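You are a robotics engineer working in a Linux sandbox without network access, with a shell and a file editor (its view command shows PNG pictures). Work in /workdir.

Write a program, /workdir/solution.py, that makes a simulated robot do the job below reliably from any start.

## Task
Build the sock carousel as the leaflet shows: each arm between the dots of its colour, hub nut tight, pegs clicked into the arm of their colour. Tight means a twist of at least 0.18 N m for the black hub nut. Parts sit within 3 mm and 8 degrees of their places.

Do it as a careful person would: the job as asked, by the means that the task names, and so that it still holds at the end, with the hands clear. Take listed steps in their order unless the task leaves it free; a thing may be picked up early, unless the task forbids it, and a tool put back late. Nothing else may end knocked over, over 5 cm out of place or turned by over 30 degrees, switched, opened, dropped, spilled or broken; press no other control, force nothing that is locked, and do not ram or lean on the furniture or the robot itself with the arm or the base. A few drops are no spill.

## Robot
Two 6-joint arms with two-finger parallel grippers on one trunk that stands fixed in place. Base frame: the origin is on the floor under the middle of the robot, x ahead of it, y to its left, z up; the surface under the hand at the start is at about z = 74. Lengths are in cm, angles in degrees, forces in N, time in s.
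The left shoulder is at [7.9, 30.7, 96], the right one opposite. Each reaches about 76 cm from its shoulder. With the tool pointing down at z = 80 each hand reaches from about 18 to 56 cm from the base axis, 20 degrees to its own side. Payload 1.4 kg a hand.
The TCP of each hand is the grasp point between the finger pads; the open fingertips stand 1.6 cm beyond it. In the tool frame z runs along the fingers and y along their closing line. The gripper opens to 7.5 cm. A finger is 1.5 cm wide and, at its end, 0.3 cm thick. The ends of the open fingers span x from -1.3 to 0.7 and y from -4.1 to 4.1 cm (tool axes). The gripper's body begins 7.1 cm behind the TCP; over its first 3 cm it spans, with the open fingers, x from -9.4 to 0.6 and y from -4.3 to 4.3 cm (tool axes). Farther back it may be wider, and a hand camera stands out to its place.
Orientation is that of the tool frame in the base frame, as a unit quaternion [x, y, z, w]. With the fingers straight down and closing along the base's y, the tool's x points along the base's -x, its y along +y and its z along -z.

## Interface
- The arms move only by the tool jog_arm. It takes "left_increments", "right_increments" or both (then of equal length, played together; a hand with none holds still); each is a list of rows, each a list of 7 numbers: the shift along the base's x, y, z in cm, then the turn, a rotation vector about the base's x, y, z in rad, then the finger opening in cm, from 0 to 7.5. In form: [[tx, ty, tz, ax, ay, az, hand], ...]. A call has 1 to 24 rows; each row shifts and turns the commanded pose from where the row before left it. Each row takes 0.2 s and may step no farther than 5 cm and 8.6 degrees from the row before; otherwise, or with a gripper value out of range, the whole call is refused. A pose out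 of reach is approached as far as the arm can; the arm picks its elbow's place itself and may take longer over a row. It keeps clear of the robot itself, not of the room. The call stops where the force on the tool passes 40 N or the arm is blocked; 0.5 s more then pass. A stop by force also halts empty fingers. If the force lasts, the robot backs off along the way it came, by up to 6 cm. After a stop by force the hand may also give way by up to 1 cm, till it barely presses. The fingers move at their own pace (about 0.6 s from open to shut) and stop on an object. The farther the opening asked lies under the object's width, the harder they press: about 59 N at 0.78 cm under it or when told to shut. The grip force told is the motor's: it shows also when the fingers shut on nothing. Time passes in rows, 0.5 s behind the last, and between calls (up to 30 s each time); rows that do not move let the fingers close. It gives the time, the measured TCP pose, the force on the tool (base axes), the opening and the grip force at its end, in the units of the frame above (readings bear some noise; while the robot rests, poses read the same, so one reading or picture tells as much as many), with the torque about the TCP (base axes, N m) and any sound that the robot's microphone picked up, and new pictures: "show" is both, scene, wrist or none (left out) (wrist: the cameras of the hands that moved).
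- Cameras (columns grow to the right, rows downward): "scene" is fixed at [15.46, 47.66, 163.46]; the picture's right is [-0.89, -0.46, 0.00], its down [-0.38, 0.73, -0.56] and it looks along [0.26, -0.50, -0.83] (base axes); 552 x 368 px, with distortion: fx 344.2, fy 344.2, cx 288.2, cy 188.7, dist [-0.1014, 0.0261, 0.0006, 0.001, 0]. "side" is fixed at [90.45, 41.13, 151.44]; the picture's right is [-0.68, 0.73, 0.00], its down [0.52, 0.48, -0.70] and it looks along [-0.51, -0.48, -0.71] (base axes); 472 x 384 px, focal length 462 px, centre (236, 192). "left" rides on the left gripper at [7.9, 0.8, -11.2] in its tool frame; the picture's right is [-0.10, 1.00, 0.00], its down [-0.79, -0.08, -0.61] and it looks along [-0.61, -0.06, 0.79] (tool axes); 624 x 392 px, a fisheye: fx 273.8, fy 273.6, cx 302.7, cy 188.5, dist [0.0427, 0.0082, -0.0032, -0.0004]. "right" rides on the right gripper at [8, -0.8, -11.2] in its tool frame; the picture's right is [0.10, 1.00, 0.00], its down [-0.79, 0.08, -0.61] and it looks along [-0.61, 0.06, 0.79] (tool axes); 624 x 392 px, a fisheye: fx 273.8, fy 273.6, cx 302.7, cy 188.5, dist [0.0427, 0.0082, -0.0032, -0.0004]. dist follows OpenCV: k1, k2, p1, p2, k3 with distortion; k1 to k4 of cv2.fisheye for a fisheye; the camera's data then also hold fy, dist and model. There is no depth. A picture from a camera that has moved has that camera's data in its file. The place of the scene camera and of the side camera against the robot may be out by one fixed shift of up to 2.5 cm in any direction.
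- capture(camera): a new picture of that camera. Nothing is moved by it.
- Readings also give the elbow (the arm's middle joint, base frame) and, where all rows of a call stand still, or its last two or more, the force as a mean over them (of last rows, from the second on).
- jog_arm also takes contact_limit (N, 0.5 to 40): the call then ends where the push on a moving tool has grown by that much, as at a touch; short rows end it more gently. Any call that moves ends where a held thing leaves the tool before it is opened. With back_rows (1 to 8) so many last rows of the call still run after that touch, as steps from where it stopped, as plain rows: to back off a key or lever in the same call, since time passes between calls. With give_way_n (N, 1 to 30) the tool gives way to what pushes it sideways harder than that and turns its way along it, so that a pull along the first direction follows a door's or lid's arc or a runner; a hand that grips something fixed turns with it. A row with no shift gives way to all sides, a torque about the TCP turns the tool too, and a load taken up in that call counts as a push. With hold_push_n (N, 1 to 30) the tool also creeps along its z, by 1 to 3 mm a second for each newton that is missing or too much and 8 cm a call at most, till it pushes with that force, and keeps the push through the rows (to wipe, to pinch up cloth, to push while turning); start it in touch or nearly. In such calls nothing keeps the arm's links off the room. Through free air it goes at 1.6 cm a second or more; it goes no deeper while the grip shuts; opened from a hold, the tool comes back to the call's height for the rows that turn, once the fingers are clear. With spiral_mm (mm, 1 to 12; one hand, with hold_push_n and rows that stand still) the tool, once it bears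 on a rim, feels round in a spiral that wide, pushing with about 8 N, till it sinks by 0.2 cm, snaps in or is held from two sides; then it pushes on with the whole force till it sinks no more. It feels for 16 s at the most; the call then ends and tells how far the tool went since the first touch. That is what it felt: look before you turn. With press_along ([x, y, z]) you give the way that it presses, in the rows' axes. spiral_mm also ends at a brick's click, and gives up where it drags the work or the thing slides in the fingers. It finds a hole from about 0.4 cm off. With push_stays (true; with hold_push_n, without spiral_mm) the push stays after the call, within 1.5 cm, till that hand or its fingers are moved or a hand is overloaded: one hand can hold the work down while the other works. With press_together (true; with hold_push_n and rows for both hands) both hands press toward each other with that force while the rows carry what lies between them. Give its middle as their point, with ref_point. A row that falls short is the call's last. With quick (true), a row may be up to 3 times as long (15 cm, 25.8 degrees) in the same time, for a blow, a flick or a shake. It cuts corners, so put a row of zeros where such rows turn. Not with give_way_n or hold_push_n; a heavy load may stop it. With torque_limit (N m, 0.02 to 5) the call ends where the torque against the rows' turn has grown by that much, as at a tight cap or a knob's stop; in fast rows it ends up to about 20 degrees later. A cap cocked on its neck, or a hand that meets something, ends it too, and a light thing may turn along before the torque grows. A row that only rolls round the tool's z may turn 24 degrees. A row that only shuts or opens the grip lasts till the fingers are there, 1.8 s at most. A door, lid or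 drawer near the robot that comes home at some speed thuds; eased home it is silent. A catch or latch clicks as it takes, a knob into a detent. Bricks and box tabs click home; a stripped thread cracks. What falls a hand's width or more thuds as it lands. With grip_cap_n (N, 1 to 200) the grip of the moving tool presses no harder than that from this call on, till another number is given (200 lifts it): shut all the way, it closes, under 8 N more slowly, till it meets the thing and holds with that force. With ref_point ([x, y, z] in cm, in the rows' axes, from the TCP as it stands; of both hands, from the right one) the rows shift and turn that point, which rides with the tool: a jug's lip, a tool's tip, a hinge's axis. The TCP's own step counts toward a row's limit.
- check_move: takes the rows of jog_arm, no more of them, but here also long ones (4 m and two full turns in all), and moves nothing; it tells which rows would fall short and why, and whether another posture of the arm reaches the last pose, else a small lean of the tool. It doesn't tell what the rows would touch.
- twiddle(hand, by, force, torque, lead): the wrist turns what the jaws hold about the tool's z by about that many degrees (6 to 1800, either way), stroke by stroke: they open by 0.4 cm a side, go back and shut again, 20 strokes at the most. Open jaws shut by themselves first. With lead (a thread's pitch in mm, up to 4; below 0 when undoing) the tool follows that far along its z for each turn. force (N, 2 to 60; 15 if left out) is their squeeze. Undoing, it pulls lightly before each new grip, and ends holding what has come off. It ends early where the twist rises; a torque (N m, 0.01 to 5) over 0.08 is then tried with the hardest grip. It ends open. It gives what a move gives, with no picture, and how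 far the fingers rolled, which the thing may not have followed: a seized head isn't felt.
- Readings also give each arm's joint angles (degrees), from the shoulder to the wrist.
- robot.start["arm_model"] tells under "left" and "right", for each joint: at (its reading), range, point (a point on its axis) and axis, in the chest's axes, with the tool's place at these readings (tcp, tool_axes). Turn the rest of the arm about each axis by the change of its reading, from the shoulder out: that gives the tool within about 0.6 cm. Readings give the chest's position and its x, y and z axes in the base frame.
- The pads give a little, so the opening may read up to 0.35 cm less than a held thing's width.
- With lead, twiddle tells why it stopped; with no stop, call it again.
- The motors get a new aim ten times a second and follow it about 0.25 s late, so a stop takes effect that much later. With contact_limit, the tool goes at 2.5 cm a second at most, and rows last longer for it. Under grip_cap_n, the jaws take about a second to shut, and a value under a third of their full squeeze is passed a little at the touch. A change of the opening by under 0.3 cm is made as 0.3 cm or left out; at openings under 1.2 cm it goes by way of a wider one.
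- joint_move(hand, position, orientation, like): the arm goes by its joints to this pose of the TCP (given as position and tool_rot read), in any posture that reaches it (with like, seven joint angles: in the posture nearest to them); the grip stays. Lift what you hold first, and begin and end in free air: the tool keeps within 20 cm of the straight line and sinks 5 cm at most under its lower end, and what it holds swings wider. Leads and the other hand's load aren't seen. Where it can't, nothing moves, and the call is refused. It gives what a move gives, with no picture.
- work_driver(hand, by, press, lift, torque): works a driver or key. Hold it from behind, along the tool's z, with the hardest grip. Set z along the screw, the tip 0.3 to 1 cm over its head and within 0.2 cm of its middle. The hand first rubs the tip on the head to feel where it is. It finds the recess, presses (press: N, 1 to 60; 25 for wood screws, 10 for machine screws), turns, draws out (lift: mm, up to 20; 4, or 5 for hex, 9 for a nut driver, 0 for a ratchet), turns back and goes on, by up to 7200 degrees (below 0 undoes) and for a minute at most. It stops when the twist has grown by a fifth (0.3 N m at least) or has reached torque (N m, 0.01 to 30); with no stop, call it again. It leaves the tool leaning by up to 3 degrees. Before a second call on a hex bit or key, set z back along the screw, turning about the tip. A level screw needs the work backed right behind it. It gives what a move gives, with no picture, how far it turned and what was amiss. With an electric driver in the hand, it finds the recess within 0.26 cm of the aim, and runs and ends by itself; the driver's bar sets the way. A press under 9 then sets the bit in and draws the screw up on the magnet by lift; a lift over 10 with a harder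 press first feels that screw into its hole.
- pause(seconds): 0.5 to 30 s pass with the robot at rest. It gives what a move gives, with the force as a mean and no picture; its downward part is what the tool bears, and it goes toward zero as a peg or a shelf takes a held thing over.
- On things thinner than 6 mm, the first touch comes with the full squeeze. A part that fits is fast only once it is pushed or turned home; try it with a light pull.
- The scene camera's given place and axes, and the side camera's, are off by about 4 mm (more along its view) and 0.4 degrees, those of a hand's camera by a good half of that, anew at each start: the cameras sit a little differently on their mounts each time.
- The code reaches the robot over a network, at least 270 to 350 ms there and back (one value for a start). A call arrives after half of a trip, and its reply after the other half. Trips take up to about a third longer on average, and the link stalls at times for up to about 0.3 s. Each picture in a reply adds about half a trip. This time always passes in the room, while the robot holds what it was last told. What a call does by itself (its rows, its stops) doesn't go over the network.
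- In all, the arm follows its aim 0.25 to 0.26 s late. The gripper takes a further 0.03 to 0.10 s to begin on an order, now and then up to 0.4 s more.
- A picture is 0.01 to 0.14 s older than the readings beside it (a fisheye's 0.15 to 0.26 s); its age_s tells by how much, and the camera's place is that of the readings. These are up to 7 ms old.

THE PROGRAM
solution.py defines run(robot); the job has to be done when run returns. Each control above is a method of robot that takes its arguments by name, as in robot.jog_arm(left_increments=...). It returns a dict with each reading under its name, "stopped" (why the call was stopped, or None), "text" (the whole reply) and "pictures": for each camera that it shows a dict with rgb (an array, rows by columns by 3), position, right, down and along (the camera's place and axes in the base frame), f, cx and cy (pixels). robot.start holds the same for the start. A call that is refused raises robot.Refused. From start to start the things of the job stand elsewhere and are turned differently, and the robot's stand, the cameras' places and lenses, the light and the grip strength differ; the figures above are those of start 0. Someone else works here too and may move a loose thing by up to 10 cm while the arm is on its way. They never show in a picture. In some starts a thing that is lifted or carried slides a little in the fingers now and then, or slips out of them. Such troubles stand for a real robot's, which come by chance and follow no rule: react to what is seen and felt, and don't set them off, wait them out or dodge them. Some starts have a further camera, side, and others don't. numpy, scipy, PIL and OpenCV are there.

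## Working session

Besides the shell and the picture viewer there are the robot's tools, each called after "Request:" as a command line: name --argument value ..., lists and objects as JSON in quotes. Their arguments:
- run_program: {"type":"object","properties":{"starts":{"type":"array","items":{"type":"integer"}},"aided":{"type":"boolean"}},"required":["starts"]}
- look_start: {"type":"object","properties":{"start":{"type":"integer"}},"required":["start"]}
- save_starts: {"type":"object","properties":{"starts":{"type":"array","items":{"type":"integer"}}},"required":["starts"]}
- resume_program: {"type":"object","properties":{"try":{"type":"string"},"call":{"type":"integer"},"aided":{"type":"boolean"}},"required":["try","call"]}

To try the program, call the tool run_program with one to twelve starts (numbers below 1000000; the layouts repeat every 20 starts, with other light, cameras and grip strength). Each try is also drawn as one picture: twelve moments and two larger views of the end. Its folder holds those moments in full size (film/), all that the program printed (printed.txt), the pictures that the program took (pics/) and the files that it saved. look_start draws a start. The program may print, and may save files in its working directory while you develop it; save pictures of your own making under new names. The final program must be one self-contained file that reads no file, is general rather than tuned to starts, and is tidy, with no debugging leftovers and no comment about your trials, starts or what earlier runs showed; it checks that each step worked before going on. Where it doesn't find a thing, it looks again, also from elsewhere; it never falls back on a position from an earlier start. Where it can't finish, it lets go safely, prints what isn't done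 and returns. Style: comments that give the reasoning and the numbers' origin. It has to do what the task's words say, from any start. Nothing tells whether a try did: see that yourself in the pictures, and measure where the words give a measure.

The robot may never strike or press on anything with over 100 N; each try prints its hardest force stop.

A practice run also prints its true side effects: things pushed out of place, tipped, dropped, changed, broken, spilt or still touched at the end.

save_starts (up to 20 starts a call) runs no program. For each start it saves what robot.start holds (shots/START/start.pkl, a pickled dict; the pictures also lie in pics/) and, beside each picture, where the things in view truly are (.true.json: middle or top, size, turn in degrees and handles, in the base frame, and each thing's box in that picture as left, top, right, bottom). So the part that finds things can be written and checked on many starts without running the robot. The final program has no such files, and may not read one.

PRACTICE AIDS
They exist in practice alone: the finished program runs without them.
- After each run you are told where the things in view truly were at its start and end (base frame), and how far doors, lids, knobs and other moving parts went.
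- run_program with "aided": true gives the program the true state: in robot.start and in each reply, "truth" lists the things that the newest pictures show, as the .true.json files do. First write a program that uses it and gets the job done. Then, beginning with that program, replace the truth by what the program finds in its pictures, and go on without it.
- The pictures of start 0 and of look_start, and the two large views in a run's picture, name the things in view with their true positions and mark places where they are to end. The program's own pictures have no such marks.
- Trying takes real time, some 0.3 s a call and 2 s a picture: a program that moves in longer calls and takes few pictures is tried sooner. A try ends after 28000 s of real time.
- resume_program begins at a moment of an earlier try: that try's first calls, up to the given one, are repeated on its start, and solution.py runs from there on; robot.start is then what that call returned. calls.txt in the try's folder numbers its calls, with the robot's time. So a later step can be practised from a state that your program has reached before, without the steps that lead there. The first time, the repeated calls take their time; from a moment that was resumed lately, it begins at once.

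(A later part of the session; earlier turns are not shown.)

```bash
cd /workdir/dev; cat src/p1.py src/p2.py
```

```text
"""Builds the sock carousel: six arms, the hub nut, six inner pegs, six outer pegs.

The arms' readings are off by centimetres while the parts fit within a millimetre or
two, so every fine move is steered by the camera of the working hand. A model of the
kit is fitted to the edges in each picture, which tells where the hand, the wheel and
the held part lie against one another.

Lengths are in cm and angles in degrees. A frame is a 4 x 4 matrix. Sizes of the kit
and of the gripper are measured from pictures.
"""
import itertools
import math

import cv2
import numpy as np
from scipy.optimize import linear_sum_assignment
from scipy.spatial.transform import Rotation


class Trouble(Exception):
    """A step did not work out."""


class Lost(Trouble):
    """A hand's picture does not fit the model."""

    def __init__(self, hand):
        super().__init__(f"the {hand}'s picture does not fit the model")
        self.hand = hand


# ------------------------------------------------------------------------- frames

UP = np.array([0.0, 0.0, 1.0])
DOWN = np.diag([-1.0, 1.0, -1.0, 1.0])  # the tool pointing down, closing along y


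def turn(axis, angle):
    """The frame turned about x (0), y (1) or z (2)."""
    cos, sin = math.cos(math.radians(angle)), math.sin(math.radians(angle))
    i, j = (axis + 1) % 3, (axis + 2) % 3
    frame = np.eye(4)
    frame[i, i], frame[i, j], frame[j, i], frame[j, j] = cos, -sin, sin, cos
    return frame


def at(x=0.0, y=0.0, z=0.0, yaw=0.0):
    frame = turn(2, yaw)
    frame[:3, 3] = x, y, z
    return frame


def pointing(yaw, lean):
    """The tool pointing down, its fingers leaning forward in the direction yaw."""
    return turn(2, yaw) @ turn(1, -lean) @ DOWN


def inverse(frame):
    return np.linalg.inv(frame)


def carry(frame, points):
    return np.asarray(points, float) @ frame[:3, :3].T + frame[:3, 3]


def screw(twist):
    """The frame for a shift and a rotation vector."""
    frame = at(*twist[:3])
    frame[:3, :3] = Rotation.from_rotvec(twist[3:], degrees=True).as_matrix()
    return frame


def gap(start, end):
    """The shift and the rotation vector that take one frame to another."""
    rotation = Rotation.from_matrix(end[:3, :3] @ start[:3, :3].T)
    return np.r_[end[:3, 3] - start[:3, 3], rotation.as_rotvec(degrees=True)]


def nudged(frame, twist):
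    """A frame shifted, and turned about its own origin, in the outer axes."""
    moved = screw(twist) @ at(*-frame[:3, 3]) @ frame
    return at(*frame[:3, 3]) @ moved


def heading(frame):
    return math.degrees(math.atan2(frame[1, 0], frame[0, 0]))


def wrapped(angle):
    return (angle + 180) % 360 - 180


def spokes(angles):
    """Level unit vectors at these angles."""
    angles = np.radians(angles)
    return np.stack([np.cos(angles), np.sin(angles), 0 * angles], -1)


# --------------------------------------------------------------------- kinematics

# The joints from robot.start["arm_model"]: pan, shoulder, elbow, and the wrist's pitch,
# side and roll. Each has its offset from the one before, its axis and its zero.
CHAIN = [((0, 0, 0), 2, 0), ((2, 0, 0), 1, 0), ((0, 0, 26.4), 1, -90),
         ((24.5, 0, 6), 1, -90), ((0, 0, -7.4), 0, 0), ((0, 0, 0), 2, 0)]
WRIST_TO_TOOL = DOWN @ at(4.4, 0, 16.63)
UPPER_ARM, FOREARM = 26.4, math.hypot(24.5, 6)
STRAIGHT = math.degrees(math.atan2(6, 24.5))  # the elbow's angle at full stretch
# The joints' ranges, less room for the friction and push offsets.
LOWEST = np.array([-100, -60, 30, -82, -80, -108])
HIGHEST = np.array([100, 110, 162, 82, 80, 108])


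def joint_frames(joints):
    frames = [np.eye(4)]
    for (offset, axis, zero), angle in zip(CHAIN, joints):
        frames.append(frames[-1] @ at(*offset) @ turn(axis, angle + zero))
    return frames[1:]


def tool_at(joints):
    """The tool's frame, seen from the arm's root."""
    return joint_frames(joints)[-1] @ WRIST_TO_TOOL


def joints_for(tool):
    """The elbow-up joint angles for a tool frame, or None if it is too far."""
    wrist = tool @ inverse(WRIST_TO_TOOL)
    pan = math.degrees(math.atan2(wrist[1, 3], wrist[0, 3]))
    wrist = turn(2, -pan) @ wrist
    pitch = math.atan2(wrist[0, 2], wrist[2, 2])
    side = -math.asin(max(-1.0, min(1.0, wrist[1, 2])))
    roll = math.atan2(wrist[1, 0], wrist[1, 1])
    out = wrist[0, 3] - 2 + 7.4 * math.sin(pitch)
    up = wrist[2, 3] + 7.4 * math.cos(pitch)
    span = math.hypot(out, up)
    if not 5 < span < UPPER_ARM + FOREARM:
        return None
    rise = math.acos((span ** 2 + UPPER_ARM ** 2 - FOREARM ** 2) / (2 * span * UPPER_ARM))
    bend = math.acos((span ** 2 - UPPER_ARM ** 2 - FOREARM ** 2) / (2 * UPPER_ARM * FOREARM))
    shoulder = math.degrees(math.atan2(out, up) - rise)
    elbow = math.degrees(bend) + STRAIGHT
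    return np.array([pan, shoulder, elbow, math.degrees(pitch) - shoulder - elbow + 180,
                     math.degrees(side), math.degrees(roll)])


def jacobian(joints):
    """The tool's shift (cm) and turn (degrees) for a degree of each joint."""
    frames = joint_frames(joints)
    tool = (frames[-1] @ WRIST_TO_TOOL)[:3, 3]
    axes = np.array([frame[:3, link[1]] for frame, link in zip(frames, CHAIN)])
    levers = tool - np.array([frame[:3, 3] for frame in frames])
    return np.vstack([np.radians(np.cross(axes, levers)).T, axes.T])


# ------------------------------------------------------------------------ the kit

MAT = 74.88  # the height of the board's mat, on which everything lies
# Each colour's hue, and how far from it a hue still counts as that colour.
HUES = {"red": (0, 14), "orange": (25, 11), "yellow": (50, 12), "green": (125, 40),
        "blue": (215, 25), "purple": (275, 30), "wood": (34, 14)}
TINTS = [*HUES, "white", "dark"]
LOOKALIKES = [{"wood", "orange"}, {"wood", "yellow"}]
# Where each colour's pair of dots lies round the wheel.
BEARINGS = {"green": 90, "yellow": 30, "orange": -30, "red": -90, "purple": -150, "blue": 150}

RIM_TOP, PIN_TOP, STUD_TOP = 0.81, 1.82, 4.3  # over the mat
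RIM_PIN, HUB_PIN = 13.2, 2.6  # from the wheel's middle
ARM_HEIGHT, COLLAR_TOP, HOLE, SOCKET = 1.2, 1.5, 5.3, 2.5
NUT_HEIGHT, PITCH = 2.0, 0.2
NUT_START, NUT_SEAT = 3.21, RIM_TOP + ARM_HEIGHT  # its underside, over the mat
TIGHT = 0.38  # N m: the 0.18 asked for, and room for the error of the motors' reading
PEG_FOOT = 0.5  # a latched peg's foot, over the underside of its arm
RACKS = list(itertools.product((5.0, 11.0), (-25.7, 25.7)))  # on the board
RACK_PITCH, RACKED_FOOT = 5.2, 0.22


class Shape:
    """Edges to look for in pictures, and boxes that hide things or can be hit.

    An edge point has a place, a tangent, the normals of its two faces, a tint and a
    flag. It shows as an outline where just one of the faces looks at the camera.
    """

    def __init__(self):
        self.edges = np.zeros((0, 14))
        self.boxes, self.halves, self.screens = np.zeros((0, 4, 4)), np.zeros((0, 3)), []

    def add(self, points, tangent, first, second, tint, mark=False):
        columns = np.broadcast_arrays(points, tangent, first, second)
        labels = np.tile([TINTS.index(tint), mark], (len(points), 1))
        self.edges = np.vstack([self.edges, np.hstack([*columns, labels])])

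    def line(self, start, end, first, second, tint, step, mark=False):
        length = np.linalg.norm(end - start)
        count = max(round(length / step), 1)
        tangent = (end - start) / length
        along = 0.1 + (np.arange(count) + 0.5) / count * (length - 0.2)  # not at corners
        self.add(start + np.outer(along, tangent), tangent, first, second, tint, mark)

    def circle(self, middle, radius, count, tint, face=UP, facing=1, mark=False):
        """The edge of a level disc, or of a hole (facing -1); a mark always shows."""
        out = spokes((np.arange(count) + 0.5) * 360 / count)
        self.add(middle + radius * out, np.cross(UP, out), face, facing * out, tint, mark)

    def prism(self, corners, rise, tint, step):
        """A convex polygon, counterclockwise about rise, swept along rise."""
        corners, rise = np.array(corners, float), np.array(rise, float)
        axis = rise / np.linalg.norm(rise)
        following = np.roll(corners, -1, 0)
        sides = np.cross(following - corners, axis)
        sides /= np.linalg.norm(sides, axis=1)[:, None]
        for i, (start, end) in enumerate(zip(corners, following)):
            self.line(start, end, -axis, sides[i], tint, step)
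            self.line(start + rise, end + rise, axis, sides[i], tint, step)
            self.line(start, start + rise, sides[i - 1], sides[i], tint, step)

    def box(self, foot, length, width, height, screen=False):
        """A box that stands on the frame foot. A screen hides its own shape's edges too."""
        self.screens.append(screen)
        self.boxes = np.concatenate([self.boxes, [foot @ at(z=height / 2)]])
        self.halves = np.vstack([self.halves, np.array([length, width, height]) / 2])


def rectangle(length, width):
    return np.array([[1, 1, 0], [-1, 1, 0], [-1, -1, 0], [1, -1, 0]]) * [length / 2, width / 2, 0]


def board_shape():
    shape = Shape()
    corners = rectangle(29.25, 77.3)
    for start, end, out in zip(corners, np.roll(corners, -1, 0), spokes([90, 180, 270, 0])):
        shape.line(start, end, UP, out, "dark", 1.5, mark=True)
    shape.box(at(z=-5), 200, 200, 5)
    return shape


def rack_shape():
    shape = Shape()
    shape.prism(rectangle(2.38, 13.55), 1.2 * UP, "wood", 1.0)
    shape.box(at(), 2.4, 13.6, 1.2)
    return shape


def wheel_shape():
    shape = Shape()
    shape.circle(RIM_TOP * UP, 14.18, 144, "white")
    shape.circle(RIM_TOP * UP, 12.41, 120, "white", facing=-1)
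    shape.circle(0.76 * UP, 3.58, 36, "white")
    for bearing, side in itertools.product((60, 180, 300), (90, -90)):
        along, out = spokes([bearing, bearing + side])
        start = 0.58 * out + 0.47 * UP
        shape.line(start + 4.2 * along, start + 11.5 * along, UP, out, "white", 0.7)
    for colour, bearing in BEARINGS.items():
        for side in (1.62, -1.62):
            dot = carry(turn(2, bearing), [RIM_PIN, side, RIM_TOP])
            shape.circle(dot, 0.58, 8, colour, mark=True)
        for radius in (HUB_PIN, RIM_PIN):
            shape.box(turn(2, bearing) @ at(radius), 0.5, 0.5, PIN_TOP)
    for bearing in range(0, 360, 30):
        shape.box(turn(2, bearing) @ at(13.3), 1.8, 7.2, RIM_TOP)
    shape.box(at(), 6.4, 6.4, RIM_TOP)
    shape.box(at(), 1.0, 1.0, STUD_TOP)
    return shape


def arm_shape(colour, open_holes=True):
    """Its origin is the middle of its underside. Its pin holes are dark till pins fill them."""
    shape = Shape()
    shape.prism(rectangle(12.2, 1.38), ARM_HEIGHT * UP, colour, 0.4)
    x, z = shape.edges[:, 0], shape.edges[:, 2]
    by_collar = (np.abs(np.abs(x) - SOCKET) < 1.1) & (z > 1)  # collars break the outline
    shape.edges = shape.edges[~by_collar]
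    shape.box(at(), 12.2, 1.4, ARM_HEIGHT)
    for end in (1, -1):
        shape.box(at(end * SOCKET), 1.2, 1.2, COLLAR_TOP)
        if open_holes:
            shape.circle([end * HOLE, 0, ARM_HEIGHT], 0.36, 10, "dark", mark=True)
    return shape


def peg_shape(colour):
    """Its origin is the tip of its foot; its flat faces look along y. From its narrow
    side, its top and the round tip are all that tells how it sits in the fingers."""
    def outline(half, width, step):
        corners = [(-x, -width / 2, z) for x, z in half] + [(x, -width / 2, z) for x, z in half[::-1]]
        piece = Shape()
        piece.prism(corners, (0, width, 0), colour, step)
        return piece.edges

    legs = [(0.98, 1.6), (0.6, 6.4), (0.3, 7.2)]
    tip = [(0.05, 0.0), (0.13, 0.035), (0.2, 0.09), (0.24, 0.15)]
    faces, spine = outline(legs, 1.14, 0.3), outline(tip + legs, 0.4, 0.1)
    shape = Shape()
    shape.edges = np.vstack([faces[(faces[:, 4] == 0) & (faces[:, 2] > 1.65)], spine[spine[:, 4] != 0]])
    shape.box(at(z=4.4), 1.3, 1.1, 2.8)
    shape.box(at(z=1.65), 1.8, 1.1, 2.75)
    shape.box(at(z=0.9), 1.1, 1.1, 0.75)
    shape.box(at(), 0.5, 0.5, 0.9)
    return shape


def nut_shape():
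    """A knob on a flange. Its origin is the middle of its underside. Glare can make its
    faces as light as the mat, so the bore gets a good share of the points."""
    shape = Shape()
    shape.circle(NUT_HEIGHT * UP, 0.61, 24, "dark", mark=True)
    shape.circle(NUT_HEIGHT * UP, 1.66, 20, "dark")
    shape.circle(0.4 * UP, 2.8, 28, "dark")
    shape.circle(0 * UP, 2.8, 28, "dark", face=-UP)
    for yaw in (0, 45):
        shape.box(at(yaw=yaw), 4.4, 4.4, 0.4)
        shape.box(at(yaw=yaw), 2.9, 2.9, NUT_HEIGHT, screen=True)
    return shape


def fingers_shape(opening):
    """The outline of the fingers as the hand's camera sees it, in the tool frame: the back
    edge and the end of each one's inner face, and the front edge of its outer face."""
    shape = Shape()
    inner = [(-3.9, 0, -3.3), (-0.65, 0, 1.5), (0.82, 0, 1.5)]
    outer = [(0.82, 0.12, 1.5), (0.82, 0.66, -1.46), (0.82, 1.75, -4.09)]
    for side, (corners, facing) in itertools.product((1, -1), ((inner, -1), (outer, 1))):
        corners = (np.array(corners) + [0, opening / 2, 0]) * [1, side, 1]
        out = spokes(90 * side * facing)
        for start, end in zip(corners, corners[1:]):
            shape.line(start, end, out, out, "dark", 0.2, mark=True)
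    shape.box(at(), 0, 0, 0)
    return shape


def slack(shift=(0, 0, 0), tilt=(0, 0, 0), pivot=(0, 0, 0)):
    """How far a body is likely to lie from its anchor: shifts, and turns about a pivot."""
    spread = np.diag([*shift, *tilt]).astype(float)
    spread[:3, 3:] = np.radians(np.cross(pivot, spread[3:, 3:])).T
    return spread


FIXED = slack()
LOOSE = slack((0.3, 0.3, 0), (0, 0, 2))  # may have been brushed since it was last seen
ROUGH = slack((0.7, 0.7, 0), (0, 0, 6))  # just found by a search on a coarse grid
PROPPED = slack((0.4, 0.4, 0.3), (2, 3, 3))  # lies on something other than the mat
RACKED = slack((0.03, 0.03, 0), (0.4, 0.4, 1))  # a peg standing untouched in its rack
UPRIGHT = slack((0.04, 0.04, 0), (1.5, 1.5, 4))  # a peg that was set into a hole
PINNED = slack((0.07, 0.07, 0), (0, 0, 0.7))  # an arm has a millimetre's play on its pins
WANDER = slack((1, 1, 1), (2, 2, 2))  # a hand, from where it is believed to be
THREADED = slack((0.04, 0.04, 0.15))  # the nut on the stud


class Body:
    """A thing in the scene. It lies near an anchor that is fixed to its parent."""

    def __init__(self, kind, tint, shape):
        self.kind, self.tint, self.shape = kind, tint, shape
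        self.put(at(), FIXED)

    def __str__(self):
        return f"{self.tint} {self.kind}" if self.tint in BEARINGS else self.kind

    def put(self, anchor, spread, parent=None):
        self.anchor, self.spread, self.parent = anchor, spread, parent
        self.offset = np.zeros(6)  # from the anchor, in units of the spread

    def local(self):
        return self.anchor @ screw(self.spread @ self.offset)

    def frame(self):
        return self.parent.frame() @ self.local() if self.parent else self.local()

    def lineage(self):
        return [self] + (self.parent.lineage() if self.parent else [])


class Boxes:
    """The boxes of some bodies, as they lie now."""

    def __init__(self, bodies):
        frames = np.concatenate([body.frame() @ body.shape.boxes for body in bodies])
        self.middles, self.axes = frames[:, :3, 3], frames[:, :3, :3]
        self.halves = np.vstack([body.shape.halves for body in bodies])
        self.screens = np.concatenate([body.shape.screens for body in bodies])
        self.owners = np.repeat(range(len(bodies)), [len(body.shape.boxes) for body in bodies])

    def distance(self, points):
        """From each point to the nearest box."""
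        inside = (points[None] - self.middles[:, None]) @ self.axes
        beyond = np.maximum(np.abs(inside) - self.halves[:, None], 0)
        return np.sqrt((beyond ** 2).sum(-1).min(0))

    def hits(self, eye, rays, margin):
        """How far along each unit ray it enters each box; infinite where it misses."""
        start = (eye - self.middles)[:, None] @ self.axes
        slope = rays @ self.axes + 1e-9
        width = (self.halves[:, None] + margin) / np.abs(slope)
        enter, leave = (-start / slope - width).max(-1), (-start / slope + width).min(-1)
        return np.where((enter < leave) & (enter > 0), enter, np.inf).T
```

```bash
cd /workdir/dev; cat src/p3.py src/p4.py
```

```text
# ------------------------------------------------------------------------- vision

# Convex pieces of a shut finger and of the gripper's body, in the tool frame.
FINGER_END = [(0.75, 0, 1.75), (0.75, 0.3, 1.75), (-1, 0, 1.75), (-1, 0.3, 1.75),
              (0.7, 0.8, -1), (-4.6, 0, -4.1)]
FINGER_ROOT = [(0.75, 0, 1.75), (0.7, 0.8, -1), (0.7, 2.5, -4.8), (0.9, 2.5, -6.6),
               (0.9, 0, -6.6), (-4.6, 0, -4.1), (-4.6, 2.5, -4.8), (-6, 0, -6.6), (-6, 2.5, -6.6)]
PALM = list(itertools.product((0.7, -9), (-5, -2.5, 0, 2.5, 5), (-6.1, -13)))
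PADS = np.array([0.0, 0.0, 1.0])  # the middle of the finger pads
SHADED = 6.3  # from this height up, a held peg is black in the gripper's shadow
EDGE_ERROR = 0.6  # px; generous, since neighbouring edge points err alike


def sample(image, pixels):
    pixels = pixels.astype(np.float32)
    return cv2.remap(image, pixels[..., 0], pixels[..., 1], cv2.INTER_LINEAR,
                     borderMode=cv2.BORDER_REPLICATE)


class Outline:
    """The edge points of some bodies that a view should show."""

    def __init__(self, view, bodies, scene):
        eye = view.frame()[:3, 3]
        self.owner = np.repeat(range(len(bodies)), [len(body.shape.edges) for body in bodies])
        edges = np.vstack([body.shape.edges for body in bodies])
        self.local, self.tint = edges[:, :3], edges[:, 12].astype(int)
        frames = np.array([body.frame() for body in bodies])[self.owner]
        turned = edges[:, :12].reshape(-1, 4, 3) @ frames[:, :3, :3].transpose(0, 2, 1)
        self.points, tangent = turned[:, 0] + frames[:, :3, 3], turned[:, 1]
        first, second = turned[:, 2], turned[:, 3]
        self.pixels = view.project(self.points)
        across = (view.project(self.points + 0.01 * tangent) - self.pixels)[:, ::-1] * [1, -1]
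        out = np.where(edges[:, 13:] > 0, second, first + second)
        out = view.project(self.points + 0.01 * out) - self.pixels
        self.normals = across / np.linalg.norm(across, axis=1)[:, None]
        self.normals *= np.sign((out * across).sum(1))[:, None]

        sight = eye - self.points
        outline = (first * sight).sum(1) * (second * sight).sum(1) < 0
        near = np.linalg.norm(sight, axis=1) < 48  # farther off, a part is under 8 px wide
        mark = edges[:, 13] > 0
        # A held arm's far hole and a held peg's top show in the narrow gap between the fingers.
        held = np.array([body is view.hand.held for body in bodies])[self.owner]
        self.tint[held & (self.local[:, 2] > SHADED)] = TINTS.index("dark")
        margin = np.where(held & (mark | (np.abs(self.normals[:, 1]) > 0.9)), 1, 5)
        self.keep((outline | mark) & near & view.shows(self.pixels, margin))
        self.keep(self.unhidden(eye, bodies, scene))

    def keep(self, chosen):
        for name in ("owner", "local", "tint", "points", "pixels", "normals"):
            setattr(self, name, getattr(self, name)[chosen])

    def unhidden(self, eye, bodies, scene):
        """Which points have nothing before them, and nothing of their tint behind."""
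        boxes = Boxes(scene)
        depth = np.linalg.norm(self.points - eye, axis=1)[:, None]
        hits = boxes.hits(eye, (self.points - eye) / depth, 0.15)
        other = np.array([[a is not b for b in scene] for a in bodies])
        alike = np.array([[b.tint == tint or {b.tint, tint} in LOOKALIKES for b in scene]
                          for tint in TINTS])
        before = (hits < depth - 0.45) & (boxes.middles[:, 2] > MAT)
        behind = np.isfinite(hits) & alike[self.tint][:, boxes.owners]
        foreign = other[self.owner][:, boxes.owners]
        return ~((before | behind) & foreign | (hits < depth - 1.5) & boxes.screens).any(1)


class View:
    """A picture by a hand's camera. The hand's frame is one of the things fitted."""

    def __init__(self, picture, hand, masked=True):
        self.hand = hand
        self.focal = np.array([picture["f"], picture["fy"]])
        self.centre = np.array([picture["cx"], picture["cy"]])
        self.distortion = picture["dist"]
        rgb = np.asarray(picture["rgb"], np.float32) / 255
        self.size = np.array(rgb.shape[1::-1])
        self.light = rgb ** 2.2  # blur mixes light, not pixel values
        self.free = self.free_pixels(masked)
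        self.maps = self.tint_maps(rgb)
        self.expected, self.confirmed = {}, {}

    def frame(self):
        return self.hand.frame() @ self.hand.mount

    def project(self, points):
        x, y, z = np.moveaxis(carry(inverse(self.frame()), points), -1, 0)
        radius = np.hypot(x, y) + 1e-9
        angle = np.arctan2(radius, z)
        bent = angle * np.polyval([*self.distortion[::-1], 1], np.minimum(angle, 1.5) ** 2)
        return np.stack([x, y], -1) * (bent / radius)[..., None] * self.focal + self.centre

    def free_pixels(self, masked):
        """How far each pixel is from the gripper and from the lens's dark corners."""
        free = np.zeros(self.size[::-1], np.uint8)
        cv2.circle(free, self.centre.round().astype(int), 290, 1, -1)
        free[[0, -1]] = 0
        pieces = [PALM] + [(np.array(piece) + [0, self.hand.width / 2, 0]) * [1, side, 1]
                           for piece in (FINGER_END, FINGER_ROOT) for side in (1, -1)]
        for piece in pieces if masked else []:
            pixels = self.project(carry(self.hand.frame(), piece)).round().astype(np.int32)
            cv2.fillConvexPoly(free, cv2.convexHull(pixels), 0)
        return cv2.distanceTransform(free, cv2.DIST_L2, 5)

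    def shows(self, pixels, margin=5):
        spot = np.clip(pixels.round(), 0, self.size - 1).astype(int)
        return self.free[spot[..., 1], spot[..., 0]] > margin

    def tint_maps(self, rgb):
        """For each tint, a map that steps down by about 1 where a thing of that tint ends."""
        # Mat, table and wheel are grey and fill most of the view, which gives the cast.
        usable = rgb[(self.free > 5) & (rgb.max(-1) < 0.96)][::7] + 0.01
        rgb = rgb / np.median(usable / usable.mean(1, keepdims=True), 0)
        hue, saturation, _ = cv2.split(cv2.cvtColor(rgb, cv2.COLOR_RGB2HSV))
        vivid = np.clip((saturation - 0.1) / 0.25, 0, 1)  # glare leaves tops as pale as 0.25
        maps = [vivid * np.clip(1.5 - np.abs(wrapped(hue - middle)) / width, 0, 1)
                for middle, width in HUES.values()]
        return np.array(maps + [np.log(rgb.min(-1) + 0.04), -1.5 * np.log(rgb.mean(-1) + 0.04)])

    def tinted(self, tints, pixels, maps=None):
        """Each row of pixels, looked up in the map of its tint."""
        maps = self.maps if maps is None else maps
        pixels = np.clip(pixels, 0, self.size - 1)
        pixels[..., 1] += np.asarray(tints)[:, None] * self.size[1]
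        return sample(maps.reshape(-1, self.size[0]), pixels)

    def find_edges(self, outline, reaches):
        """How far out along its normal each point's edge lies, and whether there is one."""
        def along(offsets):
            return outline.pixels[:, None] + offsets[..., None] * outline.normals[:, None]

        offsets = np.arange(-reaches.max() - 2, reaches.max() + 2.1, 0.5)
        profile = self.tinted(outline.tint, along(offsets))
        steps = (profile[:, :-8] + profile[:, 1:-7] - profile[:, 7:-1] - profile[:, 8:]) / 2
        offsets = offsets[4:-4]
        far = np.abs(offsets) / reaches[:, None]
        steps = np.where(far <= 1, np.minimum(steps, 0.6) + 0.2 * steps, 0)
        best = np.argmax(steps * (1 - 0.3 * far ** 2), 1)
        found, offset = steps[np.arange(len(best)), best] > 0.33, offsets[best]
        # The share of the inner colour across the blur places the edge within a pixel.
        window = np.linspace(-2.5, 2.5, 11)
        for _ in range(2):
            profile = sample(self.light, along(offset[:, None] + window))
            profile = profile - profile[:, -1:]
            share = (profile * profile[:, :1]).sum(-1)
            share /= share[:, :1] + 1e-9
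            offset = offset + np.clip(share.sum(1) / 2 - 2.75, -1.5, 1.5)
        return offset, found

    def best_move(self, bodies, scene, moves, weights):
        """That one of the moves (frames) which best takes the bodies onto their edges."""
        outline = Outline(self, bodies, scene)
        outline.keep(slice(None, None, 1 + len(outline.points) // 150))
        if not len(outline.points):
            return at()
        moved = outline.points @ moves[:, :3, :3].transpose(0, 2, 1) + moves[:, None, :3, 3]
        pixels = self.project(moved.transpose(1, 0, 2))
        blurred = np.array([cv2.GaussianBlur(layer, None, 2) for layer in self.maps])
        inner, outer = (self.tinted(outline.tint, pixels + side * outline.normals[:, None], blurred)
                        for side in (-3, 3))
        # A point that goes out of sight counts for half as much as one that finds its edge.
        score = np.where(self.shows(pixels, 1), np.clip(inner - outer, 0, 0.7), 0.3).sum(0)
        return moves[np.argmax(score * weights)]

    def align(self, bodies, scene):
        """Shift the hand sideways to where the outlines best meet the picture."""
        shifts = np.array(list(itertools.product(np.arange(-2.4, 2.5, 0.3), repeat=2)))
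        move = self.best_move(bodies, scene, np.array([at(*shift) for shift in shifts]),
                              1 - 0.02 * (shifts ** 2).sum(1))
        self.hand.put(inverse(move) @ self.hand.frame(), self.hand.spread)

    def fit(self, bodies, scene, reaches=(10, 6, 3, 2), steady=()):
        """Move the hand and the bodies, each within its slack, onto the picture's edges.
        These are sought within each of the reaches in turn; those of steady just nearby."""
        for reach in reaches:
            outline = Outline(self, bodies, scene)
            for i, body in enumerate(bodies):
                self.expected[body], self.confirmed[body] = (outline.owner == i).sum(), 0
            if not len(outline.points):
                return
            limits = np.array([min(reach, 3) if body in steady else reach for body in bodies])
            offset, found = self.find_edges(outline, limits[outline.owner])
            outline.pixels = outline.pixels + offset[:, None] * outline.normals
            outline.keep(found)
            for _ in range(3):
                misses = self.improve(outline, bodies, reach / 5)
            for owner in outline.owner[np.abs(misses) < 1]:
                self.confirmed[bodies[owner]] += 1

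    def improve(self, outline, bodies, softness):
        """One Gauss-Newton step; edges that miss by over softness count little."""
        movable = list(dict.fromkeys(link for body in [self.hand, *bodies]
                                     for link in body.lineage() if link.spread.any()))
        frames = np.array([body.frame() for body in bodies])[outline.owner]
        points = (frames[:, :3, :3] @ outline.local[..., None])[..., 0] + frames[:, :3, 3]
        probes = self.project(points[:, None] + 0.01 * np.eye(4)[:, 1:])
        probes = ((probes - outline.pixels[:, None]) * outline.normals[:, None]).sum(-1)
        misses, slope = probes[:, 0], (probes[:, 1:] - probes[:, :1]) / 0.01
        columns = []
        for link in movable:
            frame = link.frame()
            moment = np.radians(np.cross(points - frame[:3, 3], slope))
            effect = np.hstack([slope @ frame[:3, :3], moment @ frame[:3, :3]]) @ link.spread
            # The camera rides on the hand, so the hand's move shifts all but what it holds.
            rides = np.array([link in body.lineage() for body in bodies], float)
            columns.append(effect * (rides[outline.owner, None] - (link is self.hand)))
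        matrix = np.hstack(columns)
        weighted = matrix.T / (1 + (misses / softness) ** 2) / max(EDGE_ERROR, softness) ** 2
        offsets = np.concatenate([link.offset for link in movable])
        offsets -= np.linalg.solve(weighted @ matrix + np.eye(len(offsets)),
                                   weighted @ misses + offsets)
        for link, offset in zip(movable, offsets.reshape(-1, 6)):
            link.offset = offset
        return misses

    def count(self, *bodies):
        """How many edge points of these bodies the last fit looked for."""
        return sum(self.expected.get(body, 0) for body in bodies)

    def support(self, *bodies):
        """The share of them that it found."""
        return sum(self.confirmed.get(body, 0) for body in bodies) / max(self.count(*bodies), 1)

    def merit(self, body):
        """The edge points of a body that were found, less those that were missed."""
        return 2 * self.confirmed[body] - self.expected[body]

    def search(self, probes, height, yaws, cell, area, hidden=None):
        """Slide a pattern over a level plane; gives its best frame and score.

        probes lists (tint, points, weight): the score sums weight times the mean of the
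        tint's map at the points. area is a frame with half a length and width about it.
        """
        middle, half_x, half_y = area
        radius = math.ceil(max(np.linalg.norm(p, axis=1).max() for _, p, _ in probes) / cell)
        xs, ys = (np.arange(-half - radius * cell, half + radius * cell, cell)
                  for half in (half_x, half_y))
        grid = np.stack(np.meshgrid(xs, ys, height, indexing="ij"), -1)[:, :, 0]
        pixels = self.project(carry(middle, grid))
        seen = self.shows(pixels)
        if hidden is not None:
            seen &= sample(hidden, pixels) == 0
        layers = {}
        for tint in {tint for tint, _, _ in probes}:
            layer = sample(self.maps[TINTS.index(tint)], pixels)
            layers[tint] = np.where(seen, layer, np.median(layer))
        best = at(), -np.inf
        for yaw in yaws:
            score = 0
            for tint, points, weight in probes:
                kernel = np.zeros((2 * radius + 1,) * 2, np.float32)
                cells = (carry(turn(2, yaw), points) / cell).round().astype(int) + radius
                np.add.at(kernel, (cells[:, 0], cells[:, 1]), weight / len(points))
                score = score + cv2.filter2D(layers[tint], -1, kernel)
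            score = score[radius:-radius, radius:-radius]
            i, j = np.unravel_index(np.argmax(score), score.shape)
            if score[i, j] > best[1]:
                best = middle @ at(xs[i + radius], ys[j + radius], 0, yaw), score[i, j]
        return best


def ring(radius):
    return radius * spokes(np.arange(0, 360, 5))


def border(length, width):
    corners = rectangle(length, width)
    return np.vstack([np.linspace(a, b, math.ceil(np.linalg.norm(b - a) / 0.3), endpoint=False)
                      for a, b in zip(corners, np.roll(corners, -1, 0))])


class Kit:
    """The model of the board, the wheel and the parts, and the searches that fill it."""

    def __init__(self):
        self.wheel = Body("wheel", "white", wheel_shape())
        self.board = Body("board", "mat", board_shape())
        self.racks = [Body("rack", "wood", rack_shape()) for _ in RACKS]
        for rack, (x, y) in zip(self.racks, RACKS):
            rack.put(at(x, y), slack((0.05, 0.05, 0), (0, 0, 0.3)), self.board)
        self.arms = {colour: Body("arm", colour, arm_shape(colour)) for colour in BEARINGS}
        self.pegs = [Body("peg", colour, peg_shape(colour)) for colour in 2 * list(BEARINGS)]
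        self.nut = Body("nut", "dark", nut_shape())
        self.known = []  # the bodies whose places are known

    def learn(self, *bodies):
        self.known += [body for body in bodies if body not in self.known]

    def forget(self, body):
        self.known = [other for other in self.known if other is not body]

    def on_board(self, margin=8.0):
        """The area to search for a part: the board and the table just round it."""
        return self.board.frame(), 14.6 + margin, 38.7 + margin

    def keep_fit(self, view):
        """What lies loose and was seen well is next expected where it lies now."""
        for body in self.known:
            if body.parent is None and body.spread.any():
                if view.support(body) > 0.3 and view.confirmed[body] > len(body.shape.edges) / 12:
                    body.put(body.local(), body.spread)
                body.offset = np.zeros(6)

    def find_base(self, view):
        """Find the wheel and the board afresh, and the hand with them. The board as first
        seen fixes the frame for both hands."""
        hand, wheel, board = view.hand, self.wheel, self.board
        before = [body.frame() for body in (hand, wheel, board)]
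        found = self.find_wheel(view) and self.find_board(view)
        if found and board in self.known:
            shift = before[2] @ inverse(board.frame())
            before = [shift @ body.frame() for body in (hand, wheel, board)]
        elif found:
            before = [body.frame() for body in (hand, wheel, board)]
            self.learn(wheel, board, *self.racks)
        for body, frame, spread in zip((hand, wheel, board), before, (WANDER, LOOSE, FIXED)):
            body.put(frame, spread)
        return found

    def find_wheel(self, view):
        wheel, hand = self.wheel, view.hand
        rim = [("white", ring(13.3), 1), ("white", ring(11.2), -0.5), ("white", ring(15.4), -0.5)]
        dots = [(colour, carry(turn(2, bearing), np.vstack([ring(0.5) + [RIM_PIN, side, 0]
                                                            for side in (1.62, -1.62)])), 1)
                for colour, bearing in BEARINGS.items()]
        scene = [wheel] + [body for body in self.known if body.lineage()[-1] in (wheel, hand)]
        # The hand's true tilt is up to 6 degrees off its reading, which warps the rim.
        believed, guesses = hand.frame(), []
        for twist in itertools.product([0], [0], (-2, 0, 2), (-4, 0, 4), (-4, 0, 4), [0]):
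            hand.put(nudged(believed, twist), FIXED)
            guesses.append((*view.search(rim, RIM_TOP, [0], 0.5, (at(45, 0, MAT), 20, 28)),
                            hand.frame()))
        for found, _, guess in sorted(guesses, key=lambda entry: -entry[1])[:4]:
            hand.put(guess, FIXED)
            found, _ = view.search(dots, RIM_TOP, range(0, 360, 4), 0.4, (found, 1.3, 1.3))
            wheel.put(found, FIXED)
            hand.put(guess, slack((2, 2, 2), (5, 5, 5)))
            view.fit([wheel], scene, (16, 12, 8, 5, 3, 2))
            if view.count(wheel) > 80 and view.support(wheel) > 0.65:
                return True
        return False

    def find_board(self, view):
        """The mat is dark on a light table. Its racks are on the side away from the robot."""
        mat = [("dark", border(27.6, 75.6), 1), ("dark", border(31.2, 79.2), -1)]
        middle = at(*self.wheel.frame()[:3, 3])
        found, _ = view.search(mat, 0, range(-90, 90, 3), 0.6, (middle, 11, 11))
        self.board.put(found, ROUGH)
        bodies = [self.wheel, self.board, *self.racks]
        view.fit(bodies, bodies + [body for body in self.known if body.parent])
        return view.support(self.board) > 0.5

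    def read_racks(self, view, side):
        """Each side's two racks hold one peg of each colour; match colours to holes."""
        pegs = self.pegs[:6] if side < 0 else self.pegs[6:]
        holes = [(rack, at(0, y, RACKED_FOOT)) for rack in self.racks
                 if rack.anchor[1, 3] * side > 0 for y in (-RACK_PITCH, 0, RACK_PITCH)]
        axis = np.outer(np.linspace(2.5, 6.8, 12), UP)
        shares = []
        for rack, hole in holes:
            pixels = view.project(carry(rack.frame() @ hole, axis))
            shares.append([(sample(view.maps[TINTS.index(peg.tint)], pixels[None])
                            * view.shows(pixels)).mean() for peg in pegs])
        for i, j in zip(*linear_sum_assignment(shares, maximize=True)):
            if shares[i][j] > 0.6 and pegs[j] not in self.known:
                pegs[j].put(holes[i][1], RACKED, holes[i][0])
                self.learn(pegs[j])

    def covered(self, view, tints):
        """The pixels that show known parts of these tints."""
        mask = np.zeros(view.size[::-1], np.uint8)
        signs = np.array(list(itertools.product((1, -1), repeat=3)))
        for body in self.known:
            if body.tint in tints:
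                for box, half in zip(body.frame() @ body.shape.boxes, body.shape.halves):
                    pixels = view.project(carry(box, signs * (half + 0.3)))
                    cv2.fillConvexPoly(mask, cv2.convexHull(pixels.round().astype(np.int32)), 1)
        return mask

    def try_place(self, view, part, frame):
        """Take a place that a search gave only if the part's outline fits there."""
        others = Boxes([body for body in self.known if body is not self.board])
        propped = others.distance(carry(frame, part.shape.edges[:, :3])).min() == 0
        part.put(at(z=RIM_TOP * propped) @ frame, PROPPED if propped else ROUGH)
        view.fit([part], self.known + [part], (6, 4, 3, 2))
        part.put(part.frame(), PROPPED if propped else LOOSE)
        self.learn(part)
        self.refit(view, part)
        if view.count(part) < 12 or view.support(part) < (0.4 if part is self.nut else 0.5):
            self.forget(part)
        return part in self.known

    def refit(self, view, part):
        """Look for a better fit than the nearest one. An arm's long edges fit anywhere along
        its length, and a held part can slide down, or swing between the pads. A new place is
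        believed only if clearly more of the outline fits there."""
        shares, searches = np.linspace(-1, 1, 91), []
        if part.kind == "arm":
            searches.append([at(*7 * share * part.frame()[:3, 0]) for share in shares])
        if part.parent is view.hand:
            pads = view.hand.frame() @ at(*PADS)
            searches.append([at(z=1.5 * share) for share in shares])
            searches.append([pads @ turn(1, 22 * share) @ inverse(pads) for share in shares])
        for moves in searches:
            local, before = part.local(), view.merit(part)
            move = view.best_move([part], self.known, np.array(moves), 1 - 0.2 * np.abs(shares))
            part.put(local @ inverse(part.frame()) @ move @ part.frame(), part.spread, part.parent)
            view.fit([part], self.known, (3, 2))
            if view.merit(part) < max(before, 0) + 0.1 * view.count(part) + 2:
                part.put(local, part.spread, part.parent)
                view.fit([part], self.known, (2,))

    def find_arm(self, view, arm):
        bar = [(arm.tint, border(11.4, 0.6), 1), (arm.tint, border(13.8, 3.4), -1)]
        hidden = self.covered(view, (arm.tint, "wood"))
        found, score = view.search(bar, 0.8, range(0, 180, 5), 0.3, self.on_board(), hidden)
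        return score > 0.45 and self.try_place(view, arm, found)

    def find_parts(self, view):
        """Search a fitted view for all parts whose places are not known."""
        for side in (1, -1):
            self.read_racks(view, side)
        for arm in self.arms.values():
            if arm not in self.known:
                self.find_arm(view, arm)
        if self.nut not in self.known:
            self.find_nut(view)

    def find_nut(self, view):
        """Its body hardly stands out from the mat, but its bore is the blackest spot."""
        bore = [("dark", ring(0.25), 1), ("dark", ring(1.1), -0.6), ("dark", ring(3.8), -0.4)]
        bore += [(tint, ring(0.9), -6) for tint in BEARINGS]  # not a hole in a coloured part
        found, score = view.search(bore, NUT_HEIGHT, [0], 0.15, self.on_board(4))
        return score > 1.05 and self.try_place(view, self.nut, found)
```

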